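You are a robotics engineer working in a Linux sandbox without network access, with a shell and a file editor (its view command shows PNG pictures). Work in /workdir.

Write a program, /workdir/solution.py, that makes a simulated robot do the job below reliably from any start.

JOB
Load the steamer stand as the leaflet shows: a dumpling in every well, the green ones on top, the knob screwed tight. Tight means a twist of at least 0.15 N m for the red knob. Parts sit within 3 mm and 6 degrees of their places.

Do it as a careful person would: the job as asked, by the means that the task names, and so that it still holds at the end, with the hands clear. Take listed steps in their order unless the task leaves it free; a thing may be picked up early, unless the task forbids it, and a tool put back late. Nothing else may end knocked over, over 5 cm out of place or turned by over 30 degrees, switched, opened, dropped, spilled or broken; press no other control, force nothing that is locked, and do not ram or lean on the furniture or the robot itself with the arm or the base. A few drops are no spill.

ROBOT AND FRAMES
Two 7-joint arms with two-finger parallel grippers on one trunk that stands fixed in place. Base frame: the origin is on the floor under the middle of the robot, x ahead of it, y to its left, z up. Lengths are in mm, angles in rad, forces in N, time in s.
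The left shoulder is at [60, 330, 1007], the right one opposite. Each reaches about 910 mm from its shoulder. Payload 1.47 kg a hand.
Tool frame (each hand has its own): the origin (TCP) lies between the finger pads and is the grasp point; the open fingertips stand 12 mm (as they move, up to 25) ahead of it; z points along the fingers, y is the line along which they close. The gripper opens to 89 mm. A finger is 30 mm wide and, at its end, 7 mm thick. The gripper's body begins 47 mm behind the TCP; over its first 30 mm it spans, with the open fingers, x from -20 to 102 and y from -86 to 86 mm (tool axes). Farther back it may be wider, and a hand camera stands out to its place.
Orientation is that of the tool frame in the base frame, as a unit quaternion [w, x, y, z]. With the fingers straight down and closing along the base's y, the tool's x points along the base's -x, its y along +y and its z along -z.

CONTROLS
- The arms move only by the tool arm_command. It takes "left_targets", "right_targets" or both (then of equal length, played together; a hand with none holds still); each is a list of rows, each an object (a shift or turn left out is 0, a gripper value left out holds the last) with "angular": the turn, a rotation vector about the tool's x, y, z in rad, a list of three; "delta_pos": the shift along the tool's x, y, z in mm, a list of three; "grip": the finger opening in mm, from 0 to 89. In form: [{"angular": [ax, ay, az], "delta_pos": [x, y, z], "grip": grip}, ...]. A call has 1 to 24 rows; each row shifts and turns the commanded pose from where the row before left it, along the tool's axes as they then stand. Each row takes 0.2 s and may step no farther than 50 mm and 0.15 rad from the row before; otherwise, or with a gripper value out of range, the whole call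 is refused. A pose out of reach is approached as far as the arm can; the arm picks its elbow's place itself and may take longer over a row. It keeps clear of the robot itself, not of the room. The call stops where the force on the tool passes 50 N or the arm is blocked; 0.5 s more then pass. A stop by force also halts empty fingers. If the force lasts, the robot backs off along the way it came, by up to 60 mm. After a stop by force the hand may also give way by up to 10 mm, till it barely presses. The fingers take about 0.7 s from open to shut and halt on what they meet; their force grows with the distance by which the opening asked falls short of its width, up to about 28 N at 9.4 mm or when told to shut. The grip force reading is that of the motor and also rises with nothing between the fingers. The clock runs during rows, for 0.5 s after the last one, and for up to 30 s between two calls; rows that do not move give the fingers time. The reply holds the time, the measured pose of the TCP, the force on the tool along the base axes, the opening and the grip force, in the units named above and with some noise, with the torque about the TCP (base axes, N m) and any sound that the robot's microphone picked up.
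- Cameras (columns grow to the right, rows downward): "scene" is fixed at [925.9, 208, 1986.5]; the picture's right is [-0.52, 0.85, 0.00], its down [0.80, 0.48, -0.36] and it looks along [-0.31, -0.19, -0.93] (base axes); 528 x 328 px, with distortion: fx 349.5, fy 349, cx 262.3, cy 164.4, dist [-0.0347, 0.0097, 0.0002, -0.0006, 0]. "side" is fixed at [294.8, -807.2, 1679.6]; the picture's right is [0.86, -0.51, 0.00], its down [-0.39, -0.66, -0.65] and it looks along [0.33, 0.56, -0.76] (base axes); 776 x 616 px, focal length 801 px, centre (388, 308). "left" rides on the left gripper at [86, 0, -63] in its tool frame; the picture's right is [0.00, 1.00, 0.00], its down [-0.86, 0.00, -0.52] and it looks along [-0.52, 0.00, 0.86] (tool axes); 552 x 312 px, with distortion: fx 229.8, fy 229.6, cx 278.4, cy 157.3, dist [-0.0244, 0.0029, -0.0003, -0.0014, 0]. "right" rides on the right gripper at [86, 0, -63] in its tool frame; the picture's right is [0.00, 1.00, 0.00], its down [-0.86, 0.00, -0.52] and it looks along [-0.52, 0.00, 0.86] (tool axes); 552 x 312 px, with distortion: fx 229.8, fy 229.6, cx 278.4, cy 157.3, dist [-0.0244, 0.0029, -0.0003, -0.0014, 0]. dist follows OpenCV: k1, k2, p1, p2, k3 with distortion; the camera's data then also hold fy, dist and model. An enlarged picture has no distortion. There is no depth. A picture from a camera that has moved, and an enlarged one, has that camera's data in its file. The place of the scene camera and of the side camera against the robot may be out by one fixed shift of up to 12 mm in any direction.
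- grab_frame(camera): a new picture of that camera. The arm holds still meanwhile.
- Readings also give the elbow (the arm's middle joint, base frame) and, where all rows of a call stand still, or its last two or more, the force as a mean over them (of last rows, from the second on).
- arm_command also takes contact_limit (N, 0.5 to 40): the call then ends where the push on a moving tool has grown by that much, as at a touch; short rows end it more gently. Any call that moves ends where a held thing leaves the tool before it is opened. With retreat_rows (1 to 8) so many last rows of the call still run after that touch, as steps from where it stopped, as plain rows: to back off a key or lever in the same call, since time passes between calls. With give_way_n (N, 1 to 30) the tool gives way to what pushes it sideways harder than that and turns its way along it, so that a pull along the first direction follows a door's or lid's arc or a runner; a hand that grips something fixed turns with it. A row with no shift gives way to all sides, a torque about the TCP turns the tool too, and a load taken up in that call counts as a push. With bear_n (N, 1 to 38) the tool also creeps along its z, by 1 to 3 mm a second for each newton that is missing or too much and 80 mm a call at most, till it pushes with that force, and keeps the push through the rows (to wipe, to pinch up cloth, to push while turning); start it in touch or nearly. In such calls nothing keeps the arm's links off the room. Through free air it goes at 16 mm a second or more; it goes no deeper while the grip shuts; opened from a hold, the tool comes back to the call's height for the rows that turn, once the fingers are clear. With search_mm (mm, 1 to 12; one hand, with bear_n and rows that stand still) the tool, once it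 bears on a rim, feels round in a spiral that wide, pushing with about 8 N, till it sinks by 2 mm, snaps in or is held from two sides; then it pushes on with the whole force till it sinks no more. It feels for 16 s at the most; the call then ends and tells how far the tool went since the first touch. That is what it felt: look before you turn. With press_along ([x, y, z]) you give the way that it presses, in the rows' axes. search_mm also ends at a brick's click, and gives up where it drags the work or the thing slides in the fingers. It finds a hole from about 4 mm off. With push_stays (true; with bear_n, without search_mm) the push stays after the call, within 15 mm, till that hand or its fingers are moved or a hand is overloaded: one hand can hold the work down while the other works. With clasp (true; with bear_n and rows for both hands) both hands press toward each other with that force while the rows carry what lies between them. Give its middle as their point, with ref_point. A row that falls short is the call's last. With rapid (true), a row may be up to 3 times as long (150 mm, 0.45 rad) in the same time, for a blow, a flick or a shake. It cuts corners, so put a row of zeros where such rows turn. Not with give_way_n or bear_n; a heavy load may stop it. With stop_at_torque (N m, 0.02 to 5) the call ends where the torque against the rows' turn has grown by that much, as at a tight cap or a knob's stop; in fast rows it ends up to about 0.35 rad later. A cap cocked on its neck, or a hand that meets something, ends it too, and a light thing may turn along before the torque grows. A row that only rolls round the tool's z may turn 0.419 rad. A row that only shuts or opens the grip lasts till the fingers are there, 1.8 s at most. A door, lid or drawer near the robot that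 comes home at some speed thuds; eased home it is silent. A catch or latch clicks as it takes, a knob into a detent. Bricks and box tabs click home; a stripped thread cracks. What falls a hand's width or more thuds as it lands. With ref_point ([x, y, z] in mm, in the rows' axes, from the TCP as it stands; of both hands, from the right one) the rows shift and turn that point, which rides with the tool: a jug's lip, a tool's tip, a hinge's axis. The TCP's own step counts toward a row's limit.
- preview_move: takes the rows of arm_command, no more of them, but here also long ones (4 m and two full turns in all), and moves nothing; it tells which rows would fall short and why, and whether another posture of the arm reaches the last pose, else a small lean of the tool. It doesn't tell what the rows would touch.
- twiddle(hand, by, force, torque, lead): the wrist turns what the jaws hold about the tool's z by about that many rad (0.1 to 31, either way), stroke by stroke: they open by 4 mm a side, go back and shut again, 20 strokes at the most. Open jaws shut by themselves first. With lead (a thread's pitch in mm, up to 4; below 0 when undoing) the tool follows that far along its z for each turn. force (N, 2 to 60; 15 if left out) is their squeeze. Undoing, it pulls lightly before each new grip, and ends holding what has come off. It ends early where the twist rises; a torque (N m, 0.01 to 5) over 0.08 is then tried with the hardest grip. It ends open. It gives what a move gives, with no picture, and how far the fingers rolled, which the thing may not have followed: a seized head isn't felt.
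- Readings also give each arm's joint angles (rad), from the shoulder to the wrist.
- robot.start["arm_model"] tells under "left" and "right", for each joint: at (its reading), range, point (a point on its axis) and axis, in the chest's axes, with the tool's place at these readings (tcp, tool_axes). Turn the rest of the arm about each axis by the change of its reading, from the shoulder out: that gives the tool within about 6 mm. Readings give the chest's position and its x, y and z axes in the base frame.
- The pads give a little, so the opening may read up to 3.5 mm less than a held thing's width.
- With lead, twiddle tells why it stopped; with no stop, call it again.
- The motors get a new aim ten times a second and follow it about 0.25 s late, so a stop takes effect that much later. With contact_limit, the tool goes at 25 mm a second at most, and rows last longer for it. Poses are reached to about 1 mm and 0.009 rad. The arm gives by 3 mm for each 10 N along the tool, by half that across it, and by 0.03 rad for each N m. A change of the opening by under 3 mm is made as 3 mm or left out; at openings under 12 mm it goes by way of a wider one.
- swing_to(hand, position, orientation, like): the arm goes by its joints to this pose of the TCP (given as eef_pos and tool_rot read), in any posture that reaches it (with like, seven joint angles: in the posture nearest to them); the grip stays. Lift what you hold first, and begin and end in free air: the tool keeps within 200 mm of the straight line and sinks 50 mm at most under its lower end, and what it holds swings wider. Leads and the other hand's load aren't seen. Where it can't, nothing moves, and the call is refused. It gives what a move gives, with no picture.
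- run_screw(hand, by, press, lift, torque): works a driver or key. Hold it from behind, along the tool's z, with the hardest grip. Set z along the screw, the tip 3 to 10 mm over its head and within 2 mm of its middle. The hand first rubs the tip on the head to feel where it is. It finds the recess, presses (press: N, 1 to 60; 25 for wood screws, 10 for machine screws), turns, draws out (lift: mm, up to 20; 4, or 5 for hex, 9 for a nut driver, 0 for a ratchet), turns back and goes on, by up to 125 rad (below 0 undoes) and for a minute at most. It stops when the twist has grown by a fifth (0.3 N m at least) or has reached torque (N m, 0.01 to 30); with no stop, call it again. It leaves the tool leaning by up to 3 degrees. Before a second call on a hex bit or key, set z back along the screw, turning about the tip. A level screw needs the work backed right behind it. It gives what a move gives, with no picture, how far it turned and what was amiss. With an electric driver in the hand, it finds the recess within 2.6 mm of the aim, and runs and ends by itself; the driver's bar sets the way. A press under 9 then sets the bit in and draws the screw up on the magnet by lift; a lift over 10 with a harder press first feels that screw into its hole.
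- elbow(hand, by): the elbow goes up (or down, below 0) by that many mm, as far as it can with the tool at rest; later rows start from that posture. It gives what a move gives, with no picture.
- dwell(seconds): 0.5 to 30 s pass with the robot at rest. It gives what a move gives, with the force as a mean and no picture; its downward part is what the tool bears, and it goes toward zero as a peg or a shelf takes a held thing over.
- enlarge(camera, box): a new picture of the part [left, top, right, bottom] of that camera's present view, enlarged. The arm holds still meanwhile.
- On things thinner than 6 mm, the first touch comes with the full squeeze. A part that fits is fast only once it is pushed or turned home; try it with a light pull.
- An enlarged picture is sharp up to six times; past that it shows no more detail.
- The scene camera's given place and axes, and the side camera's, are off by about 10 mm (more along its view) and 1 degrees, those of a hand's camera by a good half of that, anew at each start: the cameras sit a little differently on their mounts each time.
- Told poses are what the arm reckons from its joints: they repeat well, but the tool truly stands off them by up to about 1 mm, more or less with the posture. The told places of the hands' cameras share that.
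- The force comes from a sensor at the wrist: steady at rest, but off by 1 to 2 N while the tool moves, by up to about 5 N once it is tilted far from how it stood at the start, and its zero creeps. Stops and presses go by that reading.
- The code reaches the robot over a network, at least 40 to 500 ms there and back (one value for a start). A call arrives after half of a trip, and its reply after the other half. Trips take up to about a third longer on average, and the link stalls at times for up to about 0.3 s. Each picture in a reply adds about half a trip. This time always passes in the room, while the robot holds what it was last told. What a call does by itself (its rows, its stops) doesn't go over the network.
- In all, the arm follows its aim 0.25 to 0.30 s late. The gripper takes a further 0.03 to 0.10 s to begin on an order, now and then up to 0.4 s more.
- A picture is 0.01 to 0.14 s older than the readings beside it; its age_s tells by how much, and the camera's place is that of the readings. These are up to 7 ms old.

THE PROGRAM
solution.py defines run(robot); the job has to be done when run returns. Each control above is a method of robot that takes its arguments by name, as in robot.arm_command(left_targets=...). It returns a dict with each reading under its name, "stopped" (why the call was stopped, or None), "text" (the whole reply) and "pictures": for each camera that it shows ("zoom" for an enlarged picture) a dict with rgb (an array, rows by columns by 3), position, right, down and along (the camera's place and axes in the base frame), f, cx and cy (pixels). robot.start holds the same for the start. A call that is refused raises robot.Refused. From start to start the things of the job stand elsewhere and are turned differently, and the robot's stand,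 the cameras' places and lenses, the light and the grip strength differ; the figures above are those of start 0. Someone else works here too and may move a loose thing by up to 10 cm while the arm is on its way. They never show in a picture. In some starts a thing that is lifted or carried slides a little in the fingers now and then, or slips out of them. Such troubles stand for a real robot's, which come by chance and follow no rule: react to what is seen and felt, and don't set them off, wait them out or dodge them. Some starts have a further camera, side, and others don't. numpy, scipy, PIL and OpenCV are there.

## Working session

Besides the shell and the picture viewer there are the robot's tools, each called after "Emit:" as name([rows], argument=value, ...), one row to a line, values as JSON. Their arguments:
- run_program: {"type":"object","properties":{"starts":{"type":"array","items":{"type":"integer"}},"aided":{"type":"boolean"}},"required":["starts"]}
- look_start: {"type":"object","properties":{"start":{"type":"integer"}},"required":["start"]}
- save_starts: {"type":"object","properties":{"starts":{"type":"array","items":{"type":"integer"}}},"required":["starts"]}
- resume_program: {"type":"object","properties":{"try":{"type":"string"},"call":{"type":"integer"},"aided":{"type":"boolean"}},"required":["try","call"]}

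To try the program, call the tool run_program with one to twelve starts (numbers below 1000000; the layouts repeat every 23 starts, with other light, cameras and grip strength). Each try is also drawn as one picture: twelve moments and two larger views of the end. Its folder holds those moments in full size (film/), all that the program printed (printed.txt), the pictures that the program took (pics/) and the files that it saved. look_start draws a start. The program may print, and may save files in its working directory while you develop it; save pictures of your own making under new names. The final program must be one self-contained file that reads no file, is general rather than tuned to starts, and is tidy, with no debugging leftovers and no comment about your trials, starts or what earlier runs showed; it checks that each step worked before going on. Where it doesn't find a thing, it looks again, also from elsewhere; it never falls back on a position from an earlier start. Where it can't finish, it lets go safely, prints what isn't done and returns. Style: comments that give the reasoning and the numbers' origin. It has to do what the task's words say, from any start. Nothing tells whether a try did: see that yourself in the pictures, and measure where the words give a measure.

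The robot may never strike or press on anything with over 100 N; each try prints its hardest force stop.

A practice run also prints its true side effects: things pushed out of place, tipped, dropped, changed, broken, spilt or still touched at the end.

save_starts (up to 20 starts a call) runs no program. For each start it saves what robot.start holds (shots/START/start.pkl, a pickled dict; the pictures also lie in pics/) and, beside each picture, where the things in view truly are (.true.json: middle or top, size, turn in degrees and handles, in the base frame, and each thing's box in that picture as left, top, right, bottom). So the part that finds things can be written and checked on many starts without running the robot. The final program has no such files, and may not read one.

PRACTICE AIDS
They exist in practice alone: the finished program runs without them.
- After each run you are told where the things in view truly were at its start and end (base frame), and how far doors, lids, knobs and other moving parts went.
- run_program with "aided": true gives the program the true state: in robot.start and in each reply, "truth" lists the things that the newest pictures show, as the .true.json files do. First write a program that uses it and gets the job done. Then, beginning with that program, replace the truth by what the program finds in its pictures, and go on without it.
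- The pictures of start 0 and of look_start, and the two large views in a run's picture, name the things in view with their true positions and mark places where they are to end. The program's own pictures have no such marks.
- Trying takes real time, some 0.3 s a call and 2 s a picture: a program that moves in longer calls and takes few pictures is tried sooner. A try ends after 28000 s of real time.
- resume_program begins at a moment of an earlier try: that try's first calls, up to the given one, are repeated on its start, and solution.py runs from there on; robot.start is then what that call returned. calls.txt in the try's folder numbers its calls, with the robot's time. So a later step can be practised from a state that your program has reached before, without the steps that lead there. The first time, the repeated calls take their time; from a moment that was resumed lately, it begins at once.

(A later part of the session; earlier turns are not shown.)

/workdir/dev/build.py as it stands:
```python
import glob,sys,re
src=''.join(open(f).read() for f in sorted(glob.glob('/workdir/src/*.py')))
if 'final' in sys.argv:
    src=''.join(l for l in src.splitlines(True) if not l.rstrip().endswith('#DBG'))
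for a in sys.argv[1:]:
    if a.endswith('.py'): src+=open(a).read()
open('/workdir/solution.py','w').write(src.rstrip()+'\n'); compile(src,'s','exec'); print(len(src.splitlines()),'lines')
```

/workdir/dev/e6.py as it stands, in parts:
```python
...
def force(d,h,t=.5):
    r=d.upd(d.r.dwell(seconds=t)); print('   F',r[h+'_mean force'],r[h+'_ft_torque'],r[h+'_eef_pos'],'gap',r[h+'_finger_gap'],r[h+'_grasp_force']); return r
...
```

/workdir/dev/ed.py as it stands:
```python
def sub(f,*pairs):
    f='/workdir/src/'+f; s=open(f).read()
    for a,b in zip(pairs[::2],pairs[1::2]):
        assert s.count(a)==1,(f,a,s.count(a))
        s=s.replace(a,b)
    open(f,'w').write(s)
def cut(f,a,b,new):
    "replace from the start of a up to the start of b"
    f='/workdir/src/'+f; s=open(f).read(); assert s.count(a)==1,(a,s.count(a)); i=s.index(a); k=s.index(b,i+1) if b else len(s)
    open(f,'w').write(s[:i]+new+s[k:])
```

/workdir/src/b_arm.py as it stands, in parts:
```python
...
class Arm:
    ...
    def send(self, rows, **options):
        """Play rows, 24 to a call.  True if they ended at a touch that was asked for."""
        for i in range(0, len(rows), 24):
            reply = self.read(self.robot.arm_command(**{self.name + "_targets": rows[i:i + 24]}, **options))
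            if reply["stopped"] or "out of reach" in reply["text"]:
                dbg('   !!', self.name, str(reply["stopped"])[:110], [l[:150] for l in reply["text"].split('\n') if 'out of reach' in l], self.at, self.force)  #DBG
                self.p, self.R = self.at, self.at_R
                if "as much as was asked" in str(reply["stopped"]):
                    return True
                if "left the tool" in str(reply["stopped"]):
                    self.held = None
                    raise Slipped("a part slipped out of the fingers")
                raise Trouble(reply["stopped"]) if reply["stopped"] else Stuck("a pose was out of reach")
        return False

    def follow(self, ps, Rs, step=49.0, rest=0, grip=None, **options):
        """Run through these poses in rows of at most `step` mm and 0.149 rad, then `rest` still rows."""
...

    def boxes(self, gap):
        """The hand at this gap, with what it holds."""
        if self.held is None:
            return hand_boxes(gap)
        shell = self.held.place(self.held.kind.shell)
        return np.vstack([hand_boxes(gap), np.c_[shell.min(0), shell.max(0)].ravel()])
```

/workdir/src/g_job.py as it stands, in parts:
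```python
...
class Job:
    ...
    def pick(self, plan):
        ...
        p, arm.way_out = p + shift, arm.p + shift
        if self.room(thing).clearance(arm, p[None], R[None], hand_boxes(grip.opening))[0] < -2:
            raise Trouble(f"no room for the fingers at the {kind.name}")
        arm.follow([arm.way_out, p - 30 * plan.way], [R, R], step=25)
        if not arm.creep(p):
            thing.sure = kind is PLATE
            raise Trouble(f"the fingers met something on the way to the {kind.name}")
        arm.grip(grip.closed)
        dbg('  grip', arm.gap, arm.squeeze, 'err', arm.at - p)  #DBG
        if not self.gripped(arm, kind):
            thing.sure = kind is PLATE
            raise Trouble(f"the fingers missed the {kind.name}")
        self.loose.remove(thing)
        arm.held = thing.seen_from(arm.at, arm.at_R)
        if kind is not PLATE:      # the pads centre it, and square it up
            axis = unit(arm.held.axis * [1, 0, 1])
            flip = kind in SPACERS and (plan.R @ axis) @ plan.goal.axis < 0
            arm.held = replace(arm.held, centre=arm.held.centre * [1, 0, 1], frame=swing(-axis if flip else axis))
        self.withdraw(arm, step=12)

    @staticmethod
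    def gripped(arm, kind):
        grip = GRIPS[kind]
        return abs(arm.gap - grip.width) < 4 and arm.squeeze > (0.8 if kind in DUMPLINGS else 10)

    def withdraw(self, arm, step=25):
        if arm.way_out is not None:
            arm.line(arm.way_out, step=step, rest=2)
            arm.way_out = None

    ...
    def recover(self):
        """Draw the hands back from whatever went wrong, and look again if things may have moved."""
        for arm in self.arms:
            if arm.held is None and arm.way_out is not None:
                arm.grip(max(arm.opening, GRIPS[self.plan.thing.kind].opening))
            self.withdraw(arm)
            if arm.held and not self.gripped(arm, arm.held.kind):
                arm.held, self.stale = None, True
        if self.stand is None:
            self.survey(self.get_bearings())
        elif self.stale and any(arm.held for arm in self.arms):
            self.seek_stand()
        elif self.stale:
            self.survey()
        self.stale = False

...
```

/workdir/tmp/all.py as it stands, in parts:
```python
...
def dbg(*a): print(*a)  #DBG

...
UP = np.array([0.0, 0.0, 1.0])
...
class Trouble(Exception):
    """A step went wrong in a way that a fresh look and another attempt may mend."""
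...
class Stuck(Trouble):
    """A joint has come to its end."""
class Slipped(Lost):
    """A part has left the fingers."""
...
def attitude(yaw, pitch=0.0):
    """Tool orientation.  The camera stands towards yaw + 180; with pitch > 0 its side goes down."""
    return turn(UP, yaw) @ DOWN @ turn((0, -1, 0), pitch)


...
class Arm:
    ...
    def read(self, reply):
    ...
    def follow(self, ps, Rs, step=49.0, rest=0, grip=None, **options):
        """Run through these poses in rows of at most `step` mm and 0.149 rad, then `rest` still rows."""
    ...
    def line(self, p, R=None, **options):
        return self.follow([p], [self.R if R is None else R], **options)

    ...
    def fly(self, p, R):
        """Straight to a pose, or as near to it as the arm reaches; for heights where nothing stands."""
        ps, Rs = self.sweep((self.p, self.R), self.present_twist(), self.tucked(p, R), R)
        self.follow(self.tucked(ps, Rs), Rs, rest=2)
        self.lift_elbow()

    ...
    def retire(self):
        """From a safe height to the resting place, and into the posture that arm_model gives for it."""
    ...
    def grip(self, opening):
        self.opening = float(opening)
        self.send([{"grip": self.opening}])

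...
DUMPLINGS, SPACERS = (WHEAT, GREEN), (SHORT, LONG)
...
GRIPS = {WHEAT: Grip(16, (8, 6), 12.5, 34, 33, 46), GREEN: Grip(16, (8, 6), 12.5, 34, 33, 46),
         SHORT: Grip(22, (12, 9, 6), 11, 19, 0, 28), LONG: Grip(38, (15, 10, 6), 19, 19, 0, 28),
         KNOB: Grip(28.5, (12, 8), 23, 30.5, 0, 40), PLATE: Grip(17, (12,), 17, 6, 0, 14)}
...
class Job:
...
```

```bash
cd /workdir && cat runs/011_start0/printed.txt | cut -c1-200 | head -60; cat runs/012_start0/printed.txt | cut -c1-200 | head -50
```

```text
left go [ 400  400 1050] err [-0.4 -0.2  0.2] [-0.11  0.   -0.11] F [0.1, -0.6, 0.1] T [0.08, 0.0, 0.0] gap 88.8 0.1 t 2.4
--- dumpling [ 630. -151.  783.] 38
right go [ 624.75 -151.    846.17] err [-0.05 -0.1  -0.27] [0.   0.05 0.  ] F [-0.2, -0.4, 0.5] T [0.03, 0.03, 0.03] gap 48.3 0.0 t 5.1
right go [ 624.75 -151.    796.17] err [ 0.45 -0.4   0.53] [0.11 0.05 0.02] F [-0.3, -0.6, 0.0] T [0.07, -0.03, 0.06] gap 48.3 0.0 t 6.5
right grip 38 gap 38.4 force 0.0 F [-0.5, -0.8, 0.3]
gap 38.4 0.0 [ 0.   -0.25  0.13]
right go [ 624.75 -151.    811.17] err [-0.55  0.4  -0.97] [-0.11 -0.06 -0.02] F [-0.4, -0.6, 0.3] T [0.08, -0.02, 0.04] gap 38.4 0.2 t 10.6
lifted gap 38.4 0.0 [ 0.16 -0.09 -0.34]
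right go [ 624.75 -151.    796.67] err [0.35 0.2  0.73] [-0.11 -0.06 -0.02] F [-0.4, -0.7, 0.1] T [0.09, -0.03, 0.06] gap 38.4 0.0 t 13.2
right grip 48 gap 48.3 force 0.2 F [-0.4, -0.7, 0.1]
right go [ 624.75 -151.    846.17] err [-0.05 -0.4  -0.07] [0.11 0.05 0.02] F [-0.6, -0.7, 0.0] T [0.11, -0.05, 0.07] gap 48.3 0.0 t 15.1
--- dumpling [ 559. -291.  783.] 37
right go [ 553.75 -291.    846.17] err [-0.05  0.7   0.13] [ 0.24  0.17 -0.08] F [0.0, -0.5, 0.2] T [0.07, 0.03, 0.04] gap 48.3 0.1 t 17.3
right go [ 553.75 -291.    796.17] err [0.55 0.1  0.03] [-0.23  0.05 -0.04] F [0.1, -0.5, 0.7] T [0.09, -0.03, 0.04] gap 48.3 0.4 t 19.4
right grip 37 gap 37.6 force 1.5 F [-0.8, 1.6, 3.9]
gap 37.6 1.2 [-0.94  2.12  3.18]
right go [ 553.75 -291.    811.17] err [-0.75 -1.4  -2.47] [-0.23  0.05 -0.04] F [-0.2, -0.2, 0.0] T [0.02, 0.02, 0.03] gap 37.6 0.1 t 23.5
lifted gap 37.6 0.0 [-0.1   0.14 -0.74]
right go [ 553.75 -291.    796.67] err [0.45 0.5  0.93] [-0.23  0.05 -0.04] F [-0.1, -0.8, 0.0] T [0.11, 0.02, 0.06] gap 37.6 0.4 t 26.1
right grip 48 gap 48.3 force 0.1 F [0.0, -0.6, 0.3]
right go [ 553.75 -291.    846.17] err [-0.55 -0.7   0.03] [ 0.02 -0.3  -0.11] F [0.0, -0.4, -0.2] T [0.05, 0.02, 0.04] gap 48.3 0.1 t 28.1
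--- dumpling [ 487. -151.  783.] 36.5
right go [ 481.75 -151.    846.17] err [-0.55  0.1   0.63] [0.23 0.17 0.04] F [-0.1, -0.4, 0.4] T [0.06, 0.02, 0.04] gap 48.3 0.1 t 29.4
right go [ 481.75 -151.    796.17] err [ 1.05 -0.5  -0.07] [-0.24  0.05  0.08] F [-0.6, -1.1, 0.9] T [0.14, 0.01, 0.08] gap 48.3 0.0 t 30.8
right grip 36.5 gap 36.8 force 0.8 F [0.0, 0.9, 3.0]
gap 36.8 0.8 [0.43 1.67 2.57]
right go [ 481.75 -151.    811.17] err [-0.85 -0.8  -1.47] [-0.06  0.05 -0.36] F [-0.4, -0.6, -0.5] T [0.08, -0.05, 0.05] gap 36.8 0.7 t 35.1
lifted gap 36.8 0.5 [ 0.12  0.17 -0.86]
right go [ 481.75 -151.    796.67] err [0.75 0.2  0.63] [-0.04  0.05  0.23] F [-0.2, -0.4, 0.2] T [0.06, -0.01, 0.05] gap 36.8 0.9 t 37.7
right grip 48 gap 47.7 force 0.1 F [-0.2, -0.4, 0.3]
right go [ 481.75 -151.    846.17] err [-0.65 -0.2  -0.77] [-0.05  0.05  0.34] F [-0.4, -0.5, -0.2] T [0.07, -0.05, 0.04] gap 47.7 0.1 t 39.7
--- dumpling [ 655. -218.  783.] 36
right go [ 649.75 -218.    846.17] err [ 0.95 -0.6   0.53] [ 0.18  0.05 -0.43] F [-0.3, -0.3, 0.5] T [0.04, 0.0, 0.04] gap 47.7 0.0 t 41.3
right go [ 649.75 -218.    796.17] err [-0.95  0.    0.43] [ 0.11 -0.19  0.02] F [-0.1, -0.5, 0.0] T [0.07, 0.01, 0.04] gap 47.7 0.0 t 42.6
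right grip 36 gap 36.5 force 1.5 F [-0.6, -0.9, 2.6]
gap 36.5 1.2 [-0.47 -0.26  2.75]
right go [ 649.75 -218.    811.17] err [ 0.25 -0.3  -1.27] [0.   0.05 0.  ] F [-0.3, -0.6, 0.4] T [0.09, 0.0, 0.05] gap 36.0 1.0 t 46.7
lifted gap 36.0 0.8 [-0.38  0.13 -0.05]
right go [ 649.75 -218.    796.67] err [-0.05  0.6   0.63] [0.   0.05 0.  ] F [-0.1, 0.0, 1.2] T [0.0, 0.08, 0.03] gap 36.0 1.3 t 49.3
right grip 48 gap 48.0 force 0.0 F [-0.3, -0.2, 0.1]
right go [ 649.75 -218.    846.17] err [-0.75  0.1  -0.17] [0.   0.05 0.  ] F [-0.1, -0.1, 0.2] T [0.02, 0.01, 0.03] gap 48.0 0.0 t 51.3
--- dumpling [ 557. -358.  783.] 35
right go [ 551.75 -358.    846.17] err [ 0.55 -0.5   0.83] [-0.05 -0.19  0.34] F [0.0, -0.1, 0.2] T [0.01, 0.02, 0.04] gap 48.0 0.0 t 53.1
right go [ 551.75 -358.    796.17] err [ 0.05  0.8  -0.17] [ 0.04  0.05 -0.23] F [0.2, -0.8, 0.5] T [0.1, 0.06, 0.06] gap 48.0 0.0 t 54.5
right grip 35 gap 36.5 force 2.9 F [-0.5, 0.6, 6.1]
gap 36.0 2.9 [-1.34  0.64  3.93]
right go [ 551.75 -358.    811.17] err [-0.85  0.   -2.27] [ 0.04  0.17 -0.23] F [-0.4, -0.4, -0.1] T [0.05, -0.03, 0.04] gap 35.5 0.7 t 58.7
lifted gap 35.5 1.1 [-1.21 -0.5  -2.42]
right go [ 551.75 -358.    796.67] err [ 0.35 -0.2   0.63] [-0.05  0.17  0.34] F [-0.4, -0.7, 1.2] T [0.02, 0.01, 0.03] gap 35.5 1.3 t 61.3
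right grip 48 gap 47.7 force 0.1 F [-0.1, -0.7, 0.4]
right go [ 551.75 -358.    846.17] err [-0.05 -0.3   0.03] [ 0.15 -0.06 -0.21] F [-0.4, -0.6, 0.0] T [0.07, -0.03, 0.05] gap 47.7 0.1 t 63.3
--- dumpling [ 622. -377.  783.] 34
right go [ 616.75 -377.    846.17] err [ 0.95  0.1  -0.57] [-0.1  -0.06 -0.13] F [0.2, -0.5, 0.0] T [0.07, 0.04, 0.04] gap 47.7 0.1 t 64.5
right go [ 616.75 -377.    796.17] err [-0.75  0.4   0.13] [-0.11 -0.06 -0.02] F [-0.3, -0.2, 0.1] T [0.03, -0.02, 0.04] gap 47.7 0.1 t 65.8
right grip 34 gap 33.6 force 0.3 F [-0.5, -0.2, 2.1]
gap 33.6 0.3 [0.01 0.18 2.29]
right go [ 616.75 -377.    811.17] err [-0.75 -0.1  -1.27] [-0.11 -0.06 -0.02] F [-0.1, -0.6, -0.2] T [0.07, 0.01, 0.05] gap 33.6 0.1 t 69.9
lifted gap 33.6 0.1 [ 0.34  0.   -0.01]
right go [ 616.75 -377.    796.67] err [0.95 0.1  0.73] [ 0.36  0.17 -0.06] F [0.0, -0.4, 1.1] T [0.02, -0.04, 0.05] gap 33.6 0.3 t 72.5
right grip 48 gap 47.7 force 0.1 F [-0.2, -0.6, 0.4]
left go [ 450  350 1000] err [-0.3  0.2 -0.3] [-0.11  0.11 -0.11] F [-0.4, -0.7, 0.4] T [0.11, -0.06, 0.02] gap 88.8 0.1 t 2.2
right go [ 512.83  -64.   1012.58] err [-0.03  0.4   0.32] [0.19 0.01 0.17] F [0.0, -1.0, 0.5] T [0.1, 0.05, 0.12] gap 34.4 0.0 t 4.0
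right go [512.83 -64.   829.58] err [ 0.47 -0.5  -0.08] [ 0.  -0.1  0. ] F [-0.7, -0.9, 0.4] T [0.11, -0.02, 0.12] gap 34.4 0.1 t 5.6
right go [512.83 -64.   799.58] err [ 0.07 -0.4  -0.88] [-0.03  0.01  0.11] F [-0.4, -0.7, 0.4] T [0.09, 0.01, 0.11] gap 34.4 0.1 t 6.7
   F [-0.41, -0.85, 0.52] [0.11, 0.03, 0.12] [512.6, -64.3, 798.9] gap 34.4 0.0
right grip 0 gap 20.0 force 28.6 F [-0.5, -0.9, 0.5]
right go [512.83 -64.   990.58] err [-0.43  0.9   0.82] [-0.14  0.12  0.08] F [-0.3, -1.0, 0.0] T [0.12, 0.0, 0.12] gap 20.0 28.2 t 10.7
right go [569.83  40.   973.58] err [ 1.47  0.2  -1.08] [ 0.02 -0.1  -0.47] F [-0.4, -0.9, 0.1] T [0.1, 0.01, 0.11] gap 20.0 27.8 t 12.0
right go [569.83  40.   973.58] err [-0.03 -0.6   0.72] [ 0.  -0.1  0. ] F [-0.4, -0.7, 0.1] T [0.08, -0.01, 0.1] gap 20.0 28.5 t 12.8
   F [-0.39, -0.79, 0.13] [0.08, -0.01, 0.1] [569.9, 39.5, 974.3] gap 20.0 28.2
right go [569.83  40.   945.58] err [-0.73  0.   -0.78] [ 0.  -0.1  0. ] F [-0.3, -0.8, 0.4] T [0.1, 0.03, 0.11] gap 20.0 27.1 t 16.2
   F [-0.33, -1.04, 0.13] [0.1, 0.02, 0.11] [569.0, 40.2, 945.0] gap 20.0 27.8
STOPPED stopped in row 15 (right hand): the force on the tool changed by as much as was asked; the commanded pose now lies on the row's line, as far along as the tool got
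right go [569.83  40.   801.58] err [-0.93  0.8   9.42] [ 0.  -0.1  0. ] F [0.0, -0.5, 0.7] T [0.04, 0.08, 0.08] gap 20.0 27.6 t 23.6
   F [0.1, -0.46, 0.8] [0.07, 0.1, 0.1] [568.8, 40.6, 811.0] gap 20.0 27.9
right grip 28 gap 28.0 force 0.1 F [-0.4, -0.5, 0.2]
right go [542.06  40.46 853.16] err [-0.16 -0.76 -0.46] [ 0.11 -0.03  0.03] F [-0.6, -0.7, 0.2] T [0.07, -0.03, 0.09] gap 28.0 0.0 t 26.8
right go [ 542.06   40.46 1042.06] err [-0.46 -0.46  0.74] [ 0.    0.03 -0.  ] F [-0.3, -0.5, 0.0] T [0.04, 0.0, 0.07] gap 28.0 0.1 t 28.3
right go [ 480 -150 1000] err [ 0.1  0.  -1.3] [ 0.14 -0.03 -0.08] F [-0.3, -0.8, 0.4] T [0.09, 0.03, 0.1] gap 28.0 0.2 t 30.3
left go [ 553.72  259.16 1024.6 ] err [ 0.58 -0.26  0.  ] [ 0.36  0.01 -0.01] F [0.2, -0.3, -0.3] T [0.05, 0.01, -0.01] gap 13.6 0.0 t 32.0
left go [553.72 259.16 824.6 ] err [ 0.18 -0.86  0.9 ] [-0.36 -0.01 -0.12] F [0.2, -0.4, 0.5] T [0.02, 0.03, 0.0] gap 13.6 0.1 t 33.8
left go [553.72 259.16 798.3 ] err [-0.92  0.04 -0.5 ] [-0.4   0.1  -0.12] F [0.0, -0.1, -0.3] T [0.02, 0.01, 0.0] gap 13.6 0.0 t 35.2
   F [-0.02, -0.01, 0.05] [-0.01, 0.01, 0.01] [552.8, 259.0, 797.9] gap 13.6 0.1
left grip 0 gap 6.4 force 27.4 F [0.2, -0.4, 1.0]
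left go [553.72 259.16 824.6 ] err [-0.72 -0.26 -0.9 ] [0.57 0.45 0.35] F [-0.2, -0.1, -1.4] T [0.1, 0.05, 0.0] gap 6.1 27.5 t 38.5
   F [-0.02, -0.11, -1.31] [0.08, 0.07, 0.0] [553.4, 258.9, 824.1] gap 6.1 27.3
left go [553.72 259.16 989.6 ] err [-0.32  1.54 -0.1 ] [-0.29  0.14 -0.12] F [-0.1, 0.1, -1.3] T [0.06, 0.04, 0.0] gap 6.1 27.4 t 41.4
left go [506.   40.  989.6] err [ 0.9 -0.6  0.2] [-0.08 -0.08  0.08] F [0.0, -0.1, -1.0] T [0.03, 0.09, 0.0] gap 6.1 27.2 t 43.4
left go [506.   40.  972.6] err [ 0.4 -0.4  1. ] [-0.16 -0.32  0.  ] F [-0.1, -0.2, 0.7] T [0.01, -0.02, 0.0] gap 6.1 27.0 t 44.1
   F [0.4, -0.21, 0.56] [0.01, -0.06, -0.01] [506.1, 39.8, 973.3] gap 6.1 27.1
STOPPED stopped in row 3 (left hand): the force on the tool changed by as much as was asked; the commanded pose now lies on the row's line, as far along as the tool got
left go [506.   40.  944.6] err [-0.7 -0.7 26.7] [-0.   -0.16  0.16] F [-0.6, 0.3, 0.4] T [0.0, -0.03, 0.02] gap 6.1 27.3 t 46.4
   F [-0.63, 0.21, 0.24] [0.0, -0.01, 0.01] [505.5, 39.3, 971.6] gap 6.1 28.2
STOPPED stopped in row 2 (left hand): the force on the tool changed by as much as was asked; the commanded pose now lies on the row's line, as far along as the tool got
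left go [506.   40.  822.3] err [  0.1   0.7 146.4] [ 0.08 -0.57  0.16] F [2.5, 0.5, -1.4] T [0.06, 0.01, 0.05] gap 6.1 27.6 t 48.5
   F [2.31, 0.94, -1.07] [0.06, 0.03, 0.09] [506.2, 40.2, 968.6] gap 6.1 27.0
left grip 12 gap 12.0 force 0.1 F [0.1, 0.2, 0.2]
left go [505.6  39.7 993.6] err [-0.2  0.4  0.4] [ 0.   -0.16  0.  ] F [0.1, -0.1, -0.1] T [0.02, 0.03, 0.0] gap 12.0 0.0 t 51.9
left go [ 485.6   39.7 1000. ] err [ 0.3  0.2 -0.5] [ 0.   -0.   -0.16] F [0.4, 0.4, 0.1] T [-0.05, 0.07, 0.01] gap 12.0 0.0 t 52.6
left go [ 450  350 1000] err [0.  0.1 1.4] [-0.16  0.16  0.16] F [0.1, 0.1, 0.1] T [-0.01, 0.01, 0.0] gap 12.0 0.0 t 55.0
right go [ 485.24 -151.   1018.36] err [-0.04 -0.2  -1.06] [-0.21 -0.06 -0.15] F [-0.2, -0.4, 0.2] T [0.05, 0.0, 0.04] gap 48.0 0.1 t 56.0
right go [ 485.24 -151.    828.36] err [ 0.16 -0.1   1.74] [0.3  0.05 0.28] F [-0.4, -0.3, 0.2] T [0.04, -0.03, 0.05] gap 48.0 0.1 t 57.8
right go [ 485.24 -151.    799.36] err [-0.34  0.4  -0.76] [-0.21 -0.19 -0.15] F [-0.4, -0.7, -0.1] T [0.09, -0.04, 0.06] gap 48.0 0.0 t 59.1
right grip 34 gap 34.7 force 1.8 F [-0.5, -0.3, 0.5]
right go [ 485.24 -151.    998.36] err [ 0.36 -0.9  -0.66] [ 0.24  0.17 -0.08] F [-0.5, -0.2, -0.1] T [0.01, -0.05, 0.02] gap 34.7 1.5 t 61.7
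right go [546.35  71.65 998.36] err [-0.05 -0.25 -0.26] [ 0.02  0.05 -0.14] F [-0.1, -0.3, 1.5] T [0.09, 0.05, 0.04] gap 34.7 1.7 t 63.5
right go [546.35  71.65 847.36] err [0.65 0.55 0.84] [ 0.01 -0.18  0.15] F [0.3, -0.8, 0.6] T [0.15, 0.09, 0.04] gap 34.7 1.7 t 64.9
   F [0.05, -0.78, 0.34] [0.12, 0.06, 0.04] [546.7, 71.9, 847.8] gap 34.7 1.7
right go [546.35  71.65 831.86] err [-0.85  0.85  0.44] [ 0.06 -0.07  0.14] F [-0.5, 0.4, 1.0] T [0.13, 0.06, 0.05] gap 34.4 1.6 t 67.4
   F [-0.46, 0.04, 0.97] [0.13, 0.05, 0.05] [545.6, 72.2, 832.4] gap 34.7 1.1
```

```bash
cd /workdir && cat > dev/t2.py <<'E'
def work(self):
    R_=self.robot; T=[t for t in R_.start['truth'] if 'dumpling' in t['name'] and t['tilt']==0 and t['centre'][2]==783 and t['centre'][1]<-150]
    for a in self.arms: a.retire()
    a=self.arms[1]
    for t,ask in zip(T,(35.5,35,34.5,34,33.5,33)):
        c=np.array(t['centre'],float); R=attitude(180); p=np.r_[c[:2],769+8+24.5]
        try:
            a.fly(p+UP*200,R); a.grip(46); a.line(p+UP*30); a.line(p,step=6)
            t0=a.clock; a.grip(ask); out=[(round(a.clock-t0,1),a.gap,a.squeeze)]
            for _ in range(4): a.read(R_.dwell(seconds=.5)); out.append((a.gap,a.squeeze))
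            f0=a.force[2]
            a.line(p+UP*25,step=10); out.append(('up',a.gap,a.squeeze))
            a.follow([p+[15,0,25],p+[-15,0,25],p+[0,0,25]],[R]*3,step=30); out.append((a.gap,a.squeeze))
            r=R_.grab_frame(camera='right'); z=min(r['truth'],key=lambda b:np.linalg.norm(np.array(b['centre'])-c-UP*12))['centre'][2]
            dbg(ask,*out,'z',z)
            a.line(p+UP,step=10)
        except Trouble as e: dbg(ask,*out,e)
        a.grip(46); a.line(p+UP*200)
Job.work=work
E
python3 dev/build.py dev/t2.py
```

```text
1757 lines
```

Emit:
run_program(starts=[11,17,34,57], aided=true)

```text
start 11: the program ran to its end; ended at 129 s after 80 calls; force stops 0; side effects: none; picture: runs/023_start11/film.png
truly, at the start (base frame, mm): steamer stand middle [628.0, -10.0, 853.0], turned -90.0 degrees; short spacer middle [547.0, -129.0, 780.0], turned 6.0 degrees; steamer plate middle [603.0, 514.0, 777.0], turned 151.0 degrees; wheat dumpling middle [680.0, -201.0, 783.0], turned 73.0 degrees; wheat dumpling middle [609.0, -341.0, 783.0], turned 71.0 degrees; wheat dumpling middle [537.0, -201.0, 783.0], turned 104.0 degrees; wheat dumpling middle [676.0, -268.0, 783.0], turned 137.0 degrees; long spacer middle [498.0, -135.0, 788.0], turned 162.0 degrees; steamer plate middle [566.0, 302.0, 777.0], turned -70.0 degrees; wheat dumpling middle [512.0, -443.0, 783.0], turned 116.0 degrees; wheat dumpling middle [540.0, -270.0, 783.0], turned -154.0 degrees; wheat dumpling middle [614.0, -178.0, 783.0], turned -142.0 degrees; wheat dumpling middle [516.0, -24.0, 783.0], turned 31.0 degrees; long spacer middle [725.0, -72.0, 788.0], turned 142.0 degrees; steamer plate middle [650.0, 154.0, 777.0], turned -50.0 degrees; spinach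 dumpling middle [536.0, -336.0, 783.0], turned -81.0 degrees
truly, at the end (base frame, mm): steamer stand middle [628.0, -10.0, 853.0], turned -90.0 degrees; short spacer middle [547.0, -129.0, 780.0], turned 6.0 degrees; steamer plate middle [603.0, 514.0, 777.0], turned 151.0 degrees; wheat dumpling middle [680.0, -201.0, 783.0], turned 74.0 degrees; wheat dumpling middle [611.0, -396.0, 783.0], turned 71.0 degrees; wheat dumpling middle [537.0, -201.0, 783.0], turned 104.0 degrees; wheat dumpling middle [677.0, -268.0, 783.0], turned 136.0 degrees; long spacer middle [498.0, -135.0, 788.0], turned 162.0 degrees; steamer plate middle [566.0, 302.0, 777.0], turned -70.0 degrees; wheat dumpling middle [512.0, -444.0, 783.0], turned 116.0 degrees; wheat dumpling middle [540.0, -270.0, 783.0], turned -154.0 degrees; wheat dumpling middle [614.0, -178.0, 783.0], turned -142.0 degrees; wheat dumpling middle [516.0, -24.0, 783.0], turned 31.0 degrees; long spacer middle [725.0, -72.0, 788.0], turned 142.0 degrees; steamer plate middle [650.0, 154.0, 777.0], turned -50.0 degrees; spinach dumpling middle [536.0, -336.0, 783.0], turned -81.0 degrees
   !! right stopped in row 1 (right hand): the held thing left the tool; the commanded pose is now the measured one [] [ 679.1 -201.1  807.2] [ 0.1  0.1 -0.4]
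35.5 (1.3, 33.2, 18.0) (36.4, 0.6) (36.4, 1.1) (36.4, 1.6) (36.4, 0.9) a part slipped out of the fingers
35 (1.2, 35.2, 0.0) (35.2, 0.1) (35.2, 0.1) (35.2, 0.1) (35.2, 0.0) ('up', 35.2, 0.1) (35.2, 0.1) z 783.0
34.5 (1.3, 35.2, 2.4) (35.2, 1.9) (35.2, 1.8) (35.2, 1.9) (35.2, 1.8) ('up', 35.2, 1.8) (35.2, 2.0) z 807.0
   !! right stopped in row 1 (right hand): the held thing left the tool; the commanded pose is now the measured one [] [ 676.1 -267.8  809.1] [ 0.1  0.  -0.3]
34 (1.3, 31.6, 19.4) (34.8, 1.8) (34.8, 1.8) (34.8, 1.8) (34.8, 1.7) a part slipped out of the fingers
   !! right stopped in row 1 (right hand): the held thing left the tool; the commanded pose is now the measured one [] [ 511.9 -443.4  801.8] [0.2 0.  0. ]
33.5 (1.3, 31.6, 19.4) (34.8, 1.8) (34.8, 1.8) (34.8, 1.8) (34.8, 1.7) a part slipped out of the fingers
33 (1.3, 30.8, 19.1) (34.0, 2.8) (34.0, 1.9) (34.0, 1.9) (34.0, 2.4) ('up', 34.0, 2.2) (34.0, 2.5) z 808.0
real 180

start 17: the program ran to its end; ended at 127 s after 95 calls; force stops 0; side effects: none; picture: runs/023_start17/film.png
truly, at the start (base frame, mm): steamer stand middle [628.0, -10.0, 853.0], turned -90.0 degrees; short spacer middle [502.0, 121.0, 780.0], turned -7.0 degrees; steamer plate middle [596.0, 511.0, 777.0], turned 146.0 degrees; wheat dumpling middle [672.0, -182.0, 783.0], turned 93.0 degrees; wheat dumpling middle [636.0, -466.0, 783.0], turned -177.0 degrees; wheat dumpling middle [537.0, -201.0, 783.0], turned 104.0 degrees; wheat dumpling middle [676.0, -268.0, 783.0], turned 137.0 degrees; long spacer middle [580.0, -143.0, 788.0], turned 27.0 degrees; steamer plate middle [566.0, 302.0, 777.0], turned -70.0 degrees; wheat dumpling middle [597.0, -336.0, 783.0], turned -93.0 degrees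; wheat dumpling middle [540.0, -270.0, 783.0], turned -154.0 degrees; wheat dumpling middle [679.0, -337.0, 783.0], turned -145.0 degrees; wheat dumpling middle [609.0, -196.0, 783.0], turned -101.0 degrees; long spacer middle [653.0, -120.0, 788.0], turned -90.0 degrees; steamer plate middle [650.0, 154.0, 777.0], turned -50.0 degrees; spinach dumpling middle [536.0, -336.0, 783.0], turned -81.0 degrees
truly, at the end (base frame, mm): steamer stand middle [628.0, -10.0, 853.0], turned -90.0 degrees; short spacer middle [502.0, 121.0, 780.0], turned -7.0 degrees; steamer plate middle [596.0, 511.0, 777.0], turned 146.0 degrees; wheat dumpling middle [672.0, -184.0, 783.0], turned 94.0 degrees; wheat dumpling middle [635.0, -468.0, 783.0], turned -179.0 degrees; wheat dumpling middle [537.0, -203.0, 783.0], turned 103.0 degrees; wheat dumpling middle [676.0, -271.0, 783.0], turned 136.0 degrees; long spacer middle [580.0, -143.0, 788.0], turned 27.0 degrees; steamer plate middle [566.0, 302.0, 777.0], turned -70.0 degrees; wheat dumpling middle [596.0, -339.0, 783.0], turned -94.0 degrees; wheat dumpling middle [540.0, -272.0, 783.0], turned -153.0 degrees; wheat dumpling middle [679.0, -337.0, 783.0], turned -145.0 degrees; wheat dumpling middle [609.0, -196.0, 783.0], turned -101.0 degrees; long spacer middle [653.0, -120.0, 788.0], turned -90.0 degrees; steamer plate middle [650.0, 154.0, 777.0], turned -50.0 degrees; spinach dumpling middle [536.0, -336.0, 783.0], turned -81.0 degrees
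35.5 (1.0, 36.4, 1.1) (36.4, 0.6) (36.4, 0.8) (36.4, 1.5) (36.4, 0.9) ('up', 36.0, 0.6) (36.0, 1.0) z 808.0
35 (1.0, 36.0, 2.2) (35.5, 1.7) (35.5, 1.9) (35.5, 2.1) (35.5, 1.6) ('up', 35.5, 1.5) (35.5, 1.8) z 807.0
34.5 (1.0, 35.5, 2.2) (35.5, 2.2) (35.5, 1.8) (35.5, 2.1) (35.5, 1.2) ('up', 35.5, 1.7) (35.5, 2.0) z 808.0
34 (1.1, 35.2, 1.7) (35.2, 2.4) (35.2, 2.0) (35.2, 1.7) (35.2, 1.6) ('up', 35.2, 2.1) (35.2, 2.2) z 809.0
33.5 (1.0, 34.9, 3.1) (34.9, 3.0) (34.9, 3.1) (34.9, 2.9) (34.9, 2.6) ('up', 34.9, 2.5) (34.9, 2.6) z 808.0
33 (1.0, 34.3, 3.0) (34.3, 2.6) (34.3, 2.0) (34.3, 2.5) (34.3, 2.2) ('up', 34.3, 2.3) (34.3, 2.2) z 808.0
real 217

start 34: the program ran to its end; ended at 139 s after 96 calls; force stops 0; side effects: none; picture: runs/023_start34/film.png
truly, at the start (base frame, mm): steamer stand middle [628.0, -10.0, 853.0], turned -90.0 degrees; short spacer middle [547.0, -129.0, 780.0], turned 6.0 degrees; steamer plate middle [603.0, 514.0, 777.0], turned 151.0 degrees; wheat dumpling middle [680.0, -201.0, 783.0], turned 73.0 degrees; wheat dumpling middle [609.0, -341.0, 783.0], turned 71.0 degrees; wheat dumpling middle [537.0, -201.0, 783.0], turned 104.0 degrees; wheat dumpling middle [676.0, -268.0, 783.0], turned 137.0 degrees; long spacer middle [498.0, -135.0, 788.0], turned 162.0 degrees; steamer plate middle [566.0, 302.0, 777.0], turned -70.0 degrees; wheat dumpling middle [512.0, -443.0, 783.0], turned 116.0 degrees; wheat dumpling middle [540.0, -270.0, 783.0], turned -154.0 degrees; wheat dumpling middle [614.0, -178.0, 783.0], turned -142.0 degrees; wheat dumpling middle [516.0, -24.0, 783.0], turned 31.0 degrees; long spacer middle [725.0, -72.0, 788.0], turned 142.0 degrees; steamer plate middle [650.0, 154.0, 777.0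], turned -50.0 degrees; spinach dumpling middle [536.0, -336.0, 783.0], turned -81.0 degrees
truly, at the end (base frame, mm): steamer stand middle [628.0, -10.0, 853.0], turned -90.0 degrees; short spacer middle [547.0, -129.0, 780.0], turned 6.0 degrees; steamer plate middle [603.0, 514.0, 777.0], turned 151.0 degrees; wheat dumpling middle [680.0, -202.0, 783.0], turned 74.0 degrees; wheat dumpling middle [609.0, -342.0, 783.0], turned 71.0 degrees; wheat dumpling middle [538.0, -202.0, 783.0], turned 104.0 degrees; wheat dumpling middle [676.0, -269.0, 783.0], turned 136.0 degrees; long spacer middle [498.0, -135.0, 788.0], turned 162.0 degrees; steamer plate middle [566.0, 302.0, 777.0], turned -70.0 degrees; wheat dumpling middle [512.0, -444.0, 783.0], turned 117.0 degrees; wheat dumpling middle [540.0, -270.0, 783.0], turned -153.0 degrees; wheat dumpling middle [614.0, -178.0, 783.0], turned -142.0 degrees; wheat dumpling middle [516.0, -24.0, 783.0], turned 31.0 degrees; long spacer middle [725.0, -72.0, 788.0], turned 142.0 degrees; steamer plate middle [650.0, 154.0, 777.0], turned -50.0 degrees; spinach dumpling middle [536.0, -336.0, 783.0], turned -81.0 degrees
35.5 (1.9, 36.0, 1.6) (36.0, 1.1) (36.0, 1.6) (36.0, 0.9) (36.0, 1.3) ('up', 36.0, 1.0) (36.0, 0.7) z 808.0
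35 (1.1, 35.5, 2.1) (35.5, 1.7) (35.5, 1.1) (35.5, 1.3) (35.5, 1.5) ('up', 35.5, 0.9) (35.5, 1.1) z 808.0
34.5 (1.1, 35.2, 2.2) (35.2, 1.4) (35.2, 1.7) (35.2, 1.1) (35.2, 1.4) ('up', 35.2, 1.4) (35.2, 1.3) z 808.0
34 (1.1, 34.8, 2.1) (34.8, 1.9) (34.8, 1.9) (34.8, 1.3) (34.8, 1.5) ('up', 34.8, 1.7) (34.8, 1.5) z 808.0
33.5 (1.2, 34.5, 2.2) (34.5, 2.2) (34.5, 1.9) (34.5, 1.7) (34.5, 2.0) ('up', 34.5, 1.9) (34.5, 1.5) z 809.0
33 (1.2, 34.5, 2.6) (34.5, 2.3) (34.5, 1.9) (34.5, 1.7) (34.5, 1.8) ('up', 34.5, 1.9) (34.5, 2.4) z 808.0
real 243

start 57: the program ran to its end; ended at 146 s after 96 calls; force stops 0; side effects: none; picture: runs/023_start57/film.png
truly, at the start (base frame, mm): steamer stand middle [628.0, -10.0, 853.0], turned -90.0 degrees; short spacer middle [547.0, -129.0, 780.0], turned 6.0 degrees; steamer plate middle [603.0, 514.0, 777.0], turned 151.0 degrees; wheat dumpling middle [680.0, -201.0, 783.0], turned 73.0 degrees; wheat dumpling middle [609.0, -341.0, 783.0], turned 71.0 degrees; wheat dumpling middle [537.0, -201.0, 783.0], turned 104.0 degrees; wheat dumpling middle [676.0, -268.0, 783.0], turned 137.0 degrees; long spacer middle [498.0, -135.0, 788.0], turned 162.0 degrees; steamer plate middle [566.0, 302.0, 777.0], turned -70.0 degrees; wheat dumpling middle [512.0, -443.0, 783.0], turned 116.0 degrees; wheat dumpling middle [540.0, -270.0, 783.0], turned -154.0 degrees; wheat dumpling middle [614.0, -178.0, 783.0], turned -142.0 degrees; wheat dumpling middle [516.0, -24.0, 783.0], turned 31.0 degrees; long spacer middle [725.0, -72.0, 788.0], turned 142.0 degrees; steamer plate middle [650.0, 154.0, 777.0], turned -50.0 degrees; spinach dumpling middle [536.0, -336.0, 783.0], turned -81.0 degrees
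truly, at the end (base frame, mm): steamer stand middle [628.0, -10.0, 853.0], turned -90.0 degrees; short spacer middle [547.0, -129.0, 780.0], turned 6.0 degrees; steamer plate middle [603.0, 514.0, 777.0], turned 151.0 degrees; wheat dumpling middle [679.0, -101.0, 783.0], turned 71.0 degrees; wheat dumpling middle [609.0, -342.0, 783.0], turned 71.0 degrees; wheat dumpling middle [538.0, -201.0, 783.0], turned 104.0 degrees; wheat dumpling middle [675.0, -269.0, 783.0], turned 137.0 degrees; long spacer middle [498.0, -135.0, 788.0], turned 162.0 degrees; steamer plate middle [566.0, 302.0, 777.0], turned -70.0 degrees; wheat dumpling middle [512.0, -443.0, 783.0], turned 116.0 degrees; wheat dumpling middle [540.0, -270.0, 783.0], turned -153.0 degrees; wheat dumpling middle [614.0, -178.0, 783.0], turned -141.0 degrees; wheat dumpling middle [516.0, -24.0, 783.0], turned 32.0 degrees; long spacer middle [725.0, -72.0, 788.0], turned 142.0 degrees; steamer plate middle [650.0, 154.0, 777.0], turned -50.0 degrees; spinach dumpling middle [536.0, -336.0, 783.0], turned -81.0 degrees
35.5 (1.2, 35.3, 0.0) (35.3, 0.0) (35.3, 0.0) (35.3, 0.1) (35.3, 0.1) ('up', 35.3, 0.0) (35.3, 0.1) z 783.0
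35 (1.7, 35.6, 1.2) (36.0, 1.4) (36.0, 1.6) (36.0, 1.2) (36.0, 1.3) ('up', 35.6, 1.2) (35.6, 1.9) z 808.0
34.5 (1.2, 35.6, 1.7) (35.6, 1.2) (35.6, 2.3) (35.6, 1.8) (35.6, 1.7) ('up', 35.6, 1.4) (35.6, 2.3) z 808.0
34 (2.1, 35.3, 2.2) (35.3, 2.1) (35.3, 2.3) (35.3, 2.3) (35.3, 2.6) ('up', 35.3, 2.1) (35.3, 1.6) z 807.0
33.5 (1.2, 34.7, 2.1) (34.7, 2.3) (34.7, 2.7) (34.7, 2.6) (34.7, 2.6) ('up', 34.7, 2.0) (34.7, 2.3) z 808.0
33 (1.2, 34.7, 2.1) (34.4, 3.2) (34.4, 2.3) (34.4, 2.3) (34.4, 3.1) ('up', 34.4, 3.0) (34.4, 2.4) z 808.0
real 235
```

```bash
cd /workdir && cat > dev/t2.py <<'E'
def work(self):
    R_=self.robot; T=[t for t in R_.start['truth'] if 'dumpling' in t['name'] and t['tilt']==0 and t['centre'][2]==783 and t['centre'][1]<-150]
    for a in self.arms: a.retire()
    a=self.arms[1]; R=attitude(180)
    for t in T[:5]:
      c=np.array(t['centre'],float); a.fly(np.r_[c[:2],1000],R); a.grip(46); a.line(np.r_[c[:2],835],rest=2)
      for asks in ((34.3,),(39.5,34.3),(42,38,34.3),(34.3,)):
        r=R_.grab_frame(camera='right'); c=np.array(min(r['truth'],key=lambda b:np.linalg.norm(np.array(b['centre'])-c))['centre'],float)
        p=np.r_[c[:2],769+8+24.5]; out=[]
        a.line(p+UP*35); a.line(p,step=8)
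        for ask in asks: a.grip(ask); out.append((ask,a.gap,a.squeeze))
        a.read(R_.dwell(seconds=.5)); out.append((a.gap,a.squeeze))
        for k in range(2):
            try: a.line(p+UP*25,step=10); out.append(('up',a.gap,a.squeeze)); break
            except Trouble as e: out.append(('STOP',round(a.at[2]-p[2]),a.gap,a.squeeze))
        r=R_.grab_frame(camera='right'); z=min(r['truth'],key=lambda b:np.linalg.norm(np.array(b['centre'])-c-UP*12))['centre'][2]
        dbg(*out,'z',z)
        try: a.line(p+UP,step=10)
        except Trouble: pass
        a.grip(46); a.line(p+UP*35)
Job.work=work
E
python3 dev/build.py dev/t2.py
```

```text
1759 lines
```

Emit:
run_program(starts=[11], aided=true)

```text
start 11: the program ran to its end; ended at 29 s after 12 calls; force stops 0; side effects: st ball3 is still touched; picture: runs/024_start11/film.png
truly, at the start (base frame, mm): steamer stand middle [628.0, -10.0, 853.0], turned -90.0 degrees; short spacer middle [547.0, -129.0, 780.0], turned 6.0 degrees; steamer plate middle [603.0, 514.0, 777.0], turned 151.0 degrees; wheat dumpling middle [680.0, -201.0, 783.0], turned 73.0 degrees; wheat dumpling middle [609.0, -341.0, 783.0], turned 71.0 degrees; wheat dumpling middle [537.0, -201.0, 783.0], turned 104.0 degrees; wheat dumpling middle [676.0, -268.0, 783.0], turned 137.0 degrees; long spacer middle [498.0, -135.0, 788.0], turned 162.0 degrees; steamer plate middle [566.0, 302.0, 777.0], turned -70.0 degrees; wheat dumpling middle [512.0, -443.0, 783.0], turned 116.0 degrees; wheat dumpling middle [540.0, -270.0, 783.0], turned -154.0 degrees; wheat dumpling middle [614.0, -178.0, 783.0], turned -142.0 degrees; wheat dumpling middle [516.0, -24.0, 783.0], turned 31.0 degrees; long spacer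 middle [725.0, -72.0, 788.0], turned 142.0 degrees; steamer plate middle [650.0, 154.0, 777.0], turned -50.0 degrees; spinach dumpling middle [536.0, -336.0, 783.0], turned -81.0 degrees
truly, at the end (base frame, mm): steamer stand middle [628.0, -10.0, 853.0], turned -90.0 degrees; short spacer middle [547.0, -129.0, 780.0], turned 6.0 degrees; steamer plate middle [603.0, 514.0, 777.0], turned 151.0 degrees; wheat dumpling middle [672.0, -111.0, 783.0], turned 73.0 degrees; wheat dumpling middle [609.0, -341.0, 783.0], turned 71.0 degrees; wheat dumpling middle [537.0, -201.0, 783.0], turned 104.0 degrees; wheat dumpling middle [676.0, -267.0, 784.0], turned 137.0 degrees; long spacer middle [498.0, -135.0, 788.0], turned 162.0 degrees; steamer plate middle [566.0, 302.0, 777.0], turned -70.0 degrees; wheat dumpling middle [512.0, -443.0, 783.0], turned 116.0 degrees; wheat dumpling middle [540.0, -270.0, 783.0], turned -154.0 degrees; wheat dumpling middle [614.0, -178.0, 783.0], turned -142.0 degrees; wheat dumpling middle [516.0, -24.0, 783.0], turned 31.0 degrees; long spacer middle [725.0, -72.0, 788.0], turned 142.0 degrees; steamer plate middle [650.0, 154.0, 777.0], turned -50.0 degrees; spinach dumpling middle [536.0, -336.0, 783.0], turned -81.0 degrees
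   !! right stopped in row 1 (right hand): the held thing left the tool; the commanded pose is now the measured one [] [ 675.6 -267.2  801.1] [-0.2  0.2 -0.1]
Traceback (most recent call last):
  File "solution.py", line 1735, in run
    Job(robot).work()
    ~~~~~~~~~~~~~~~^^
  File "solution.py", line 1749, in work
    for ask in asks: a.grip(ask); out.append((ask,a.gap,a.squeeze))
                     ~~~~~~^^^^^
  File "solution.py", line 291, in grip
    self.send([{"grip": self.opening}])
    ~~~~~~~~~^^^^^^^^^^^^^^^^^^^^^^^^^^
  File "solution.py", line 226, in send
    raise Slipped("a part slipped out of the fingers")
<run_path>.Slipped: a part slipped out of the fingers
real 28
```

```bash
cd /workdir && python3 - <<'E'
import sys; sys.path.insert(0,'dev')
from ed import *
cut('b_arm.py','''                if "left the tool" in''','''        return False

    def follow''','''                if "left the tool" not in str(reply["stopped"]):
                    raise Trouble(reply["stopped"]) if reply["stopped"] else Stuck("a pose was out of reach")
                # Fingers that rebound from their aim set this stop off as well.
                if self.held and not self.grips(self.held.kind):
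                    self.held = None
                    raise Slipped("a part slipped out of the fingers")
                if any("delta_pos" in row for row in rows):
                    raise Trouble("the arm halted, but nothing has slipped")
''')
sub('b_arm.py','''    def boxes(self, gap):''','''    def grips(self, kind):
        """Whether the fingers, once at rest, are closed on a part of this kind."""
        readings = []
        for _ in range(2):
            self.read(self.robot.dwell(seconds=0.5))
            readings.append(self.squeeze)
        # Empty fingers read up to 0.4 N, or shut altogether.
        return abs(self.gap - GRIPS[kind].width) < 4 and np.mean(readings) > (0.7 if kind in DUMPLINGS else 10)

    def boxes(self, gap):''')
cut('g_job.py','''    @staticmethod
    def gripped''','    def withdraw','')
sub('g_job.py','''        dbg('  grip', arm.gap, arm.squeeze, 'err', arm.at - p)  #DBG
        if not self.gripped(arm, kind):''','''        dbg('  grip', arm.gap, arm.squeeze, 'err', arm.at - p)  #DBG
        if not arm.grips(kind):''','not self.gripped(arm, arm.held.kind)','not arm.grips(arm.held.kind)')
E
python3 dev/build.py dev/t2.py
```

```text
1767 lines
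```

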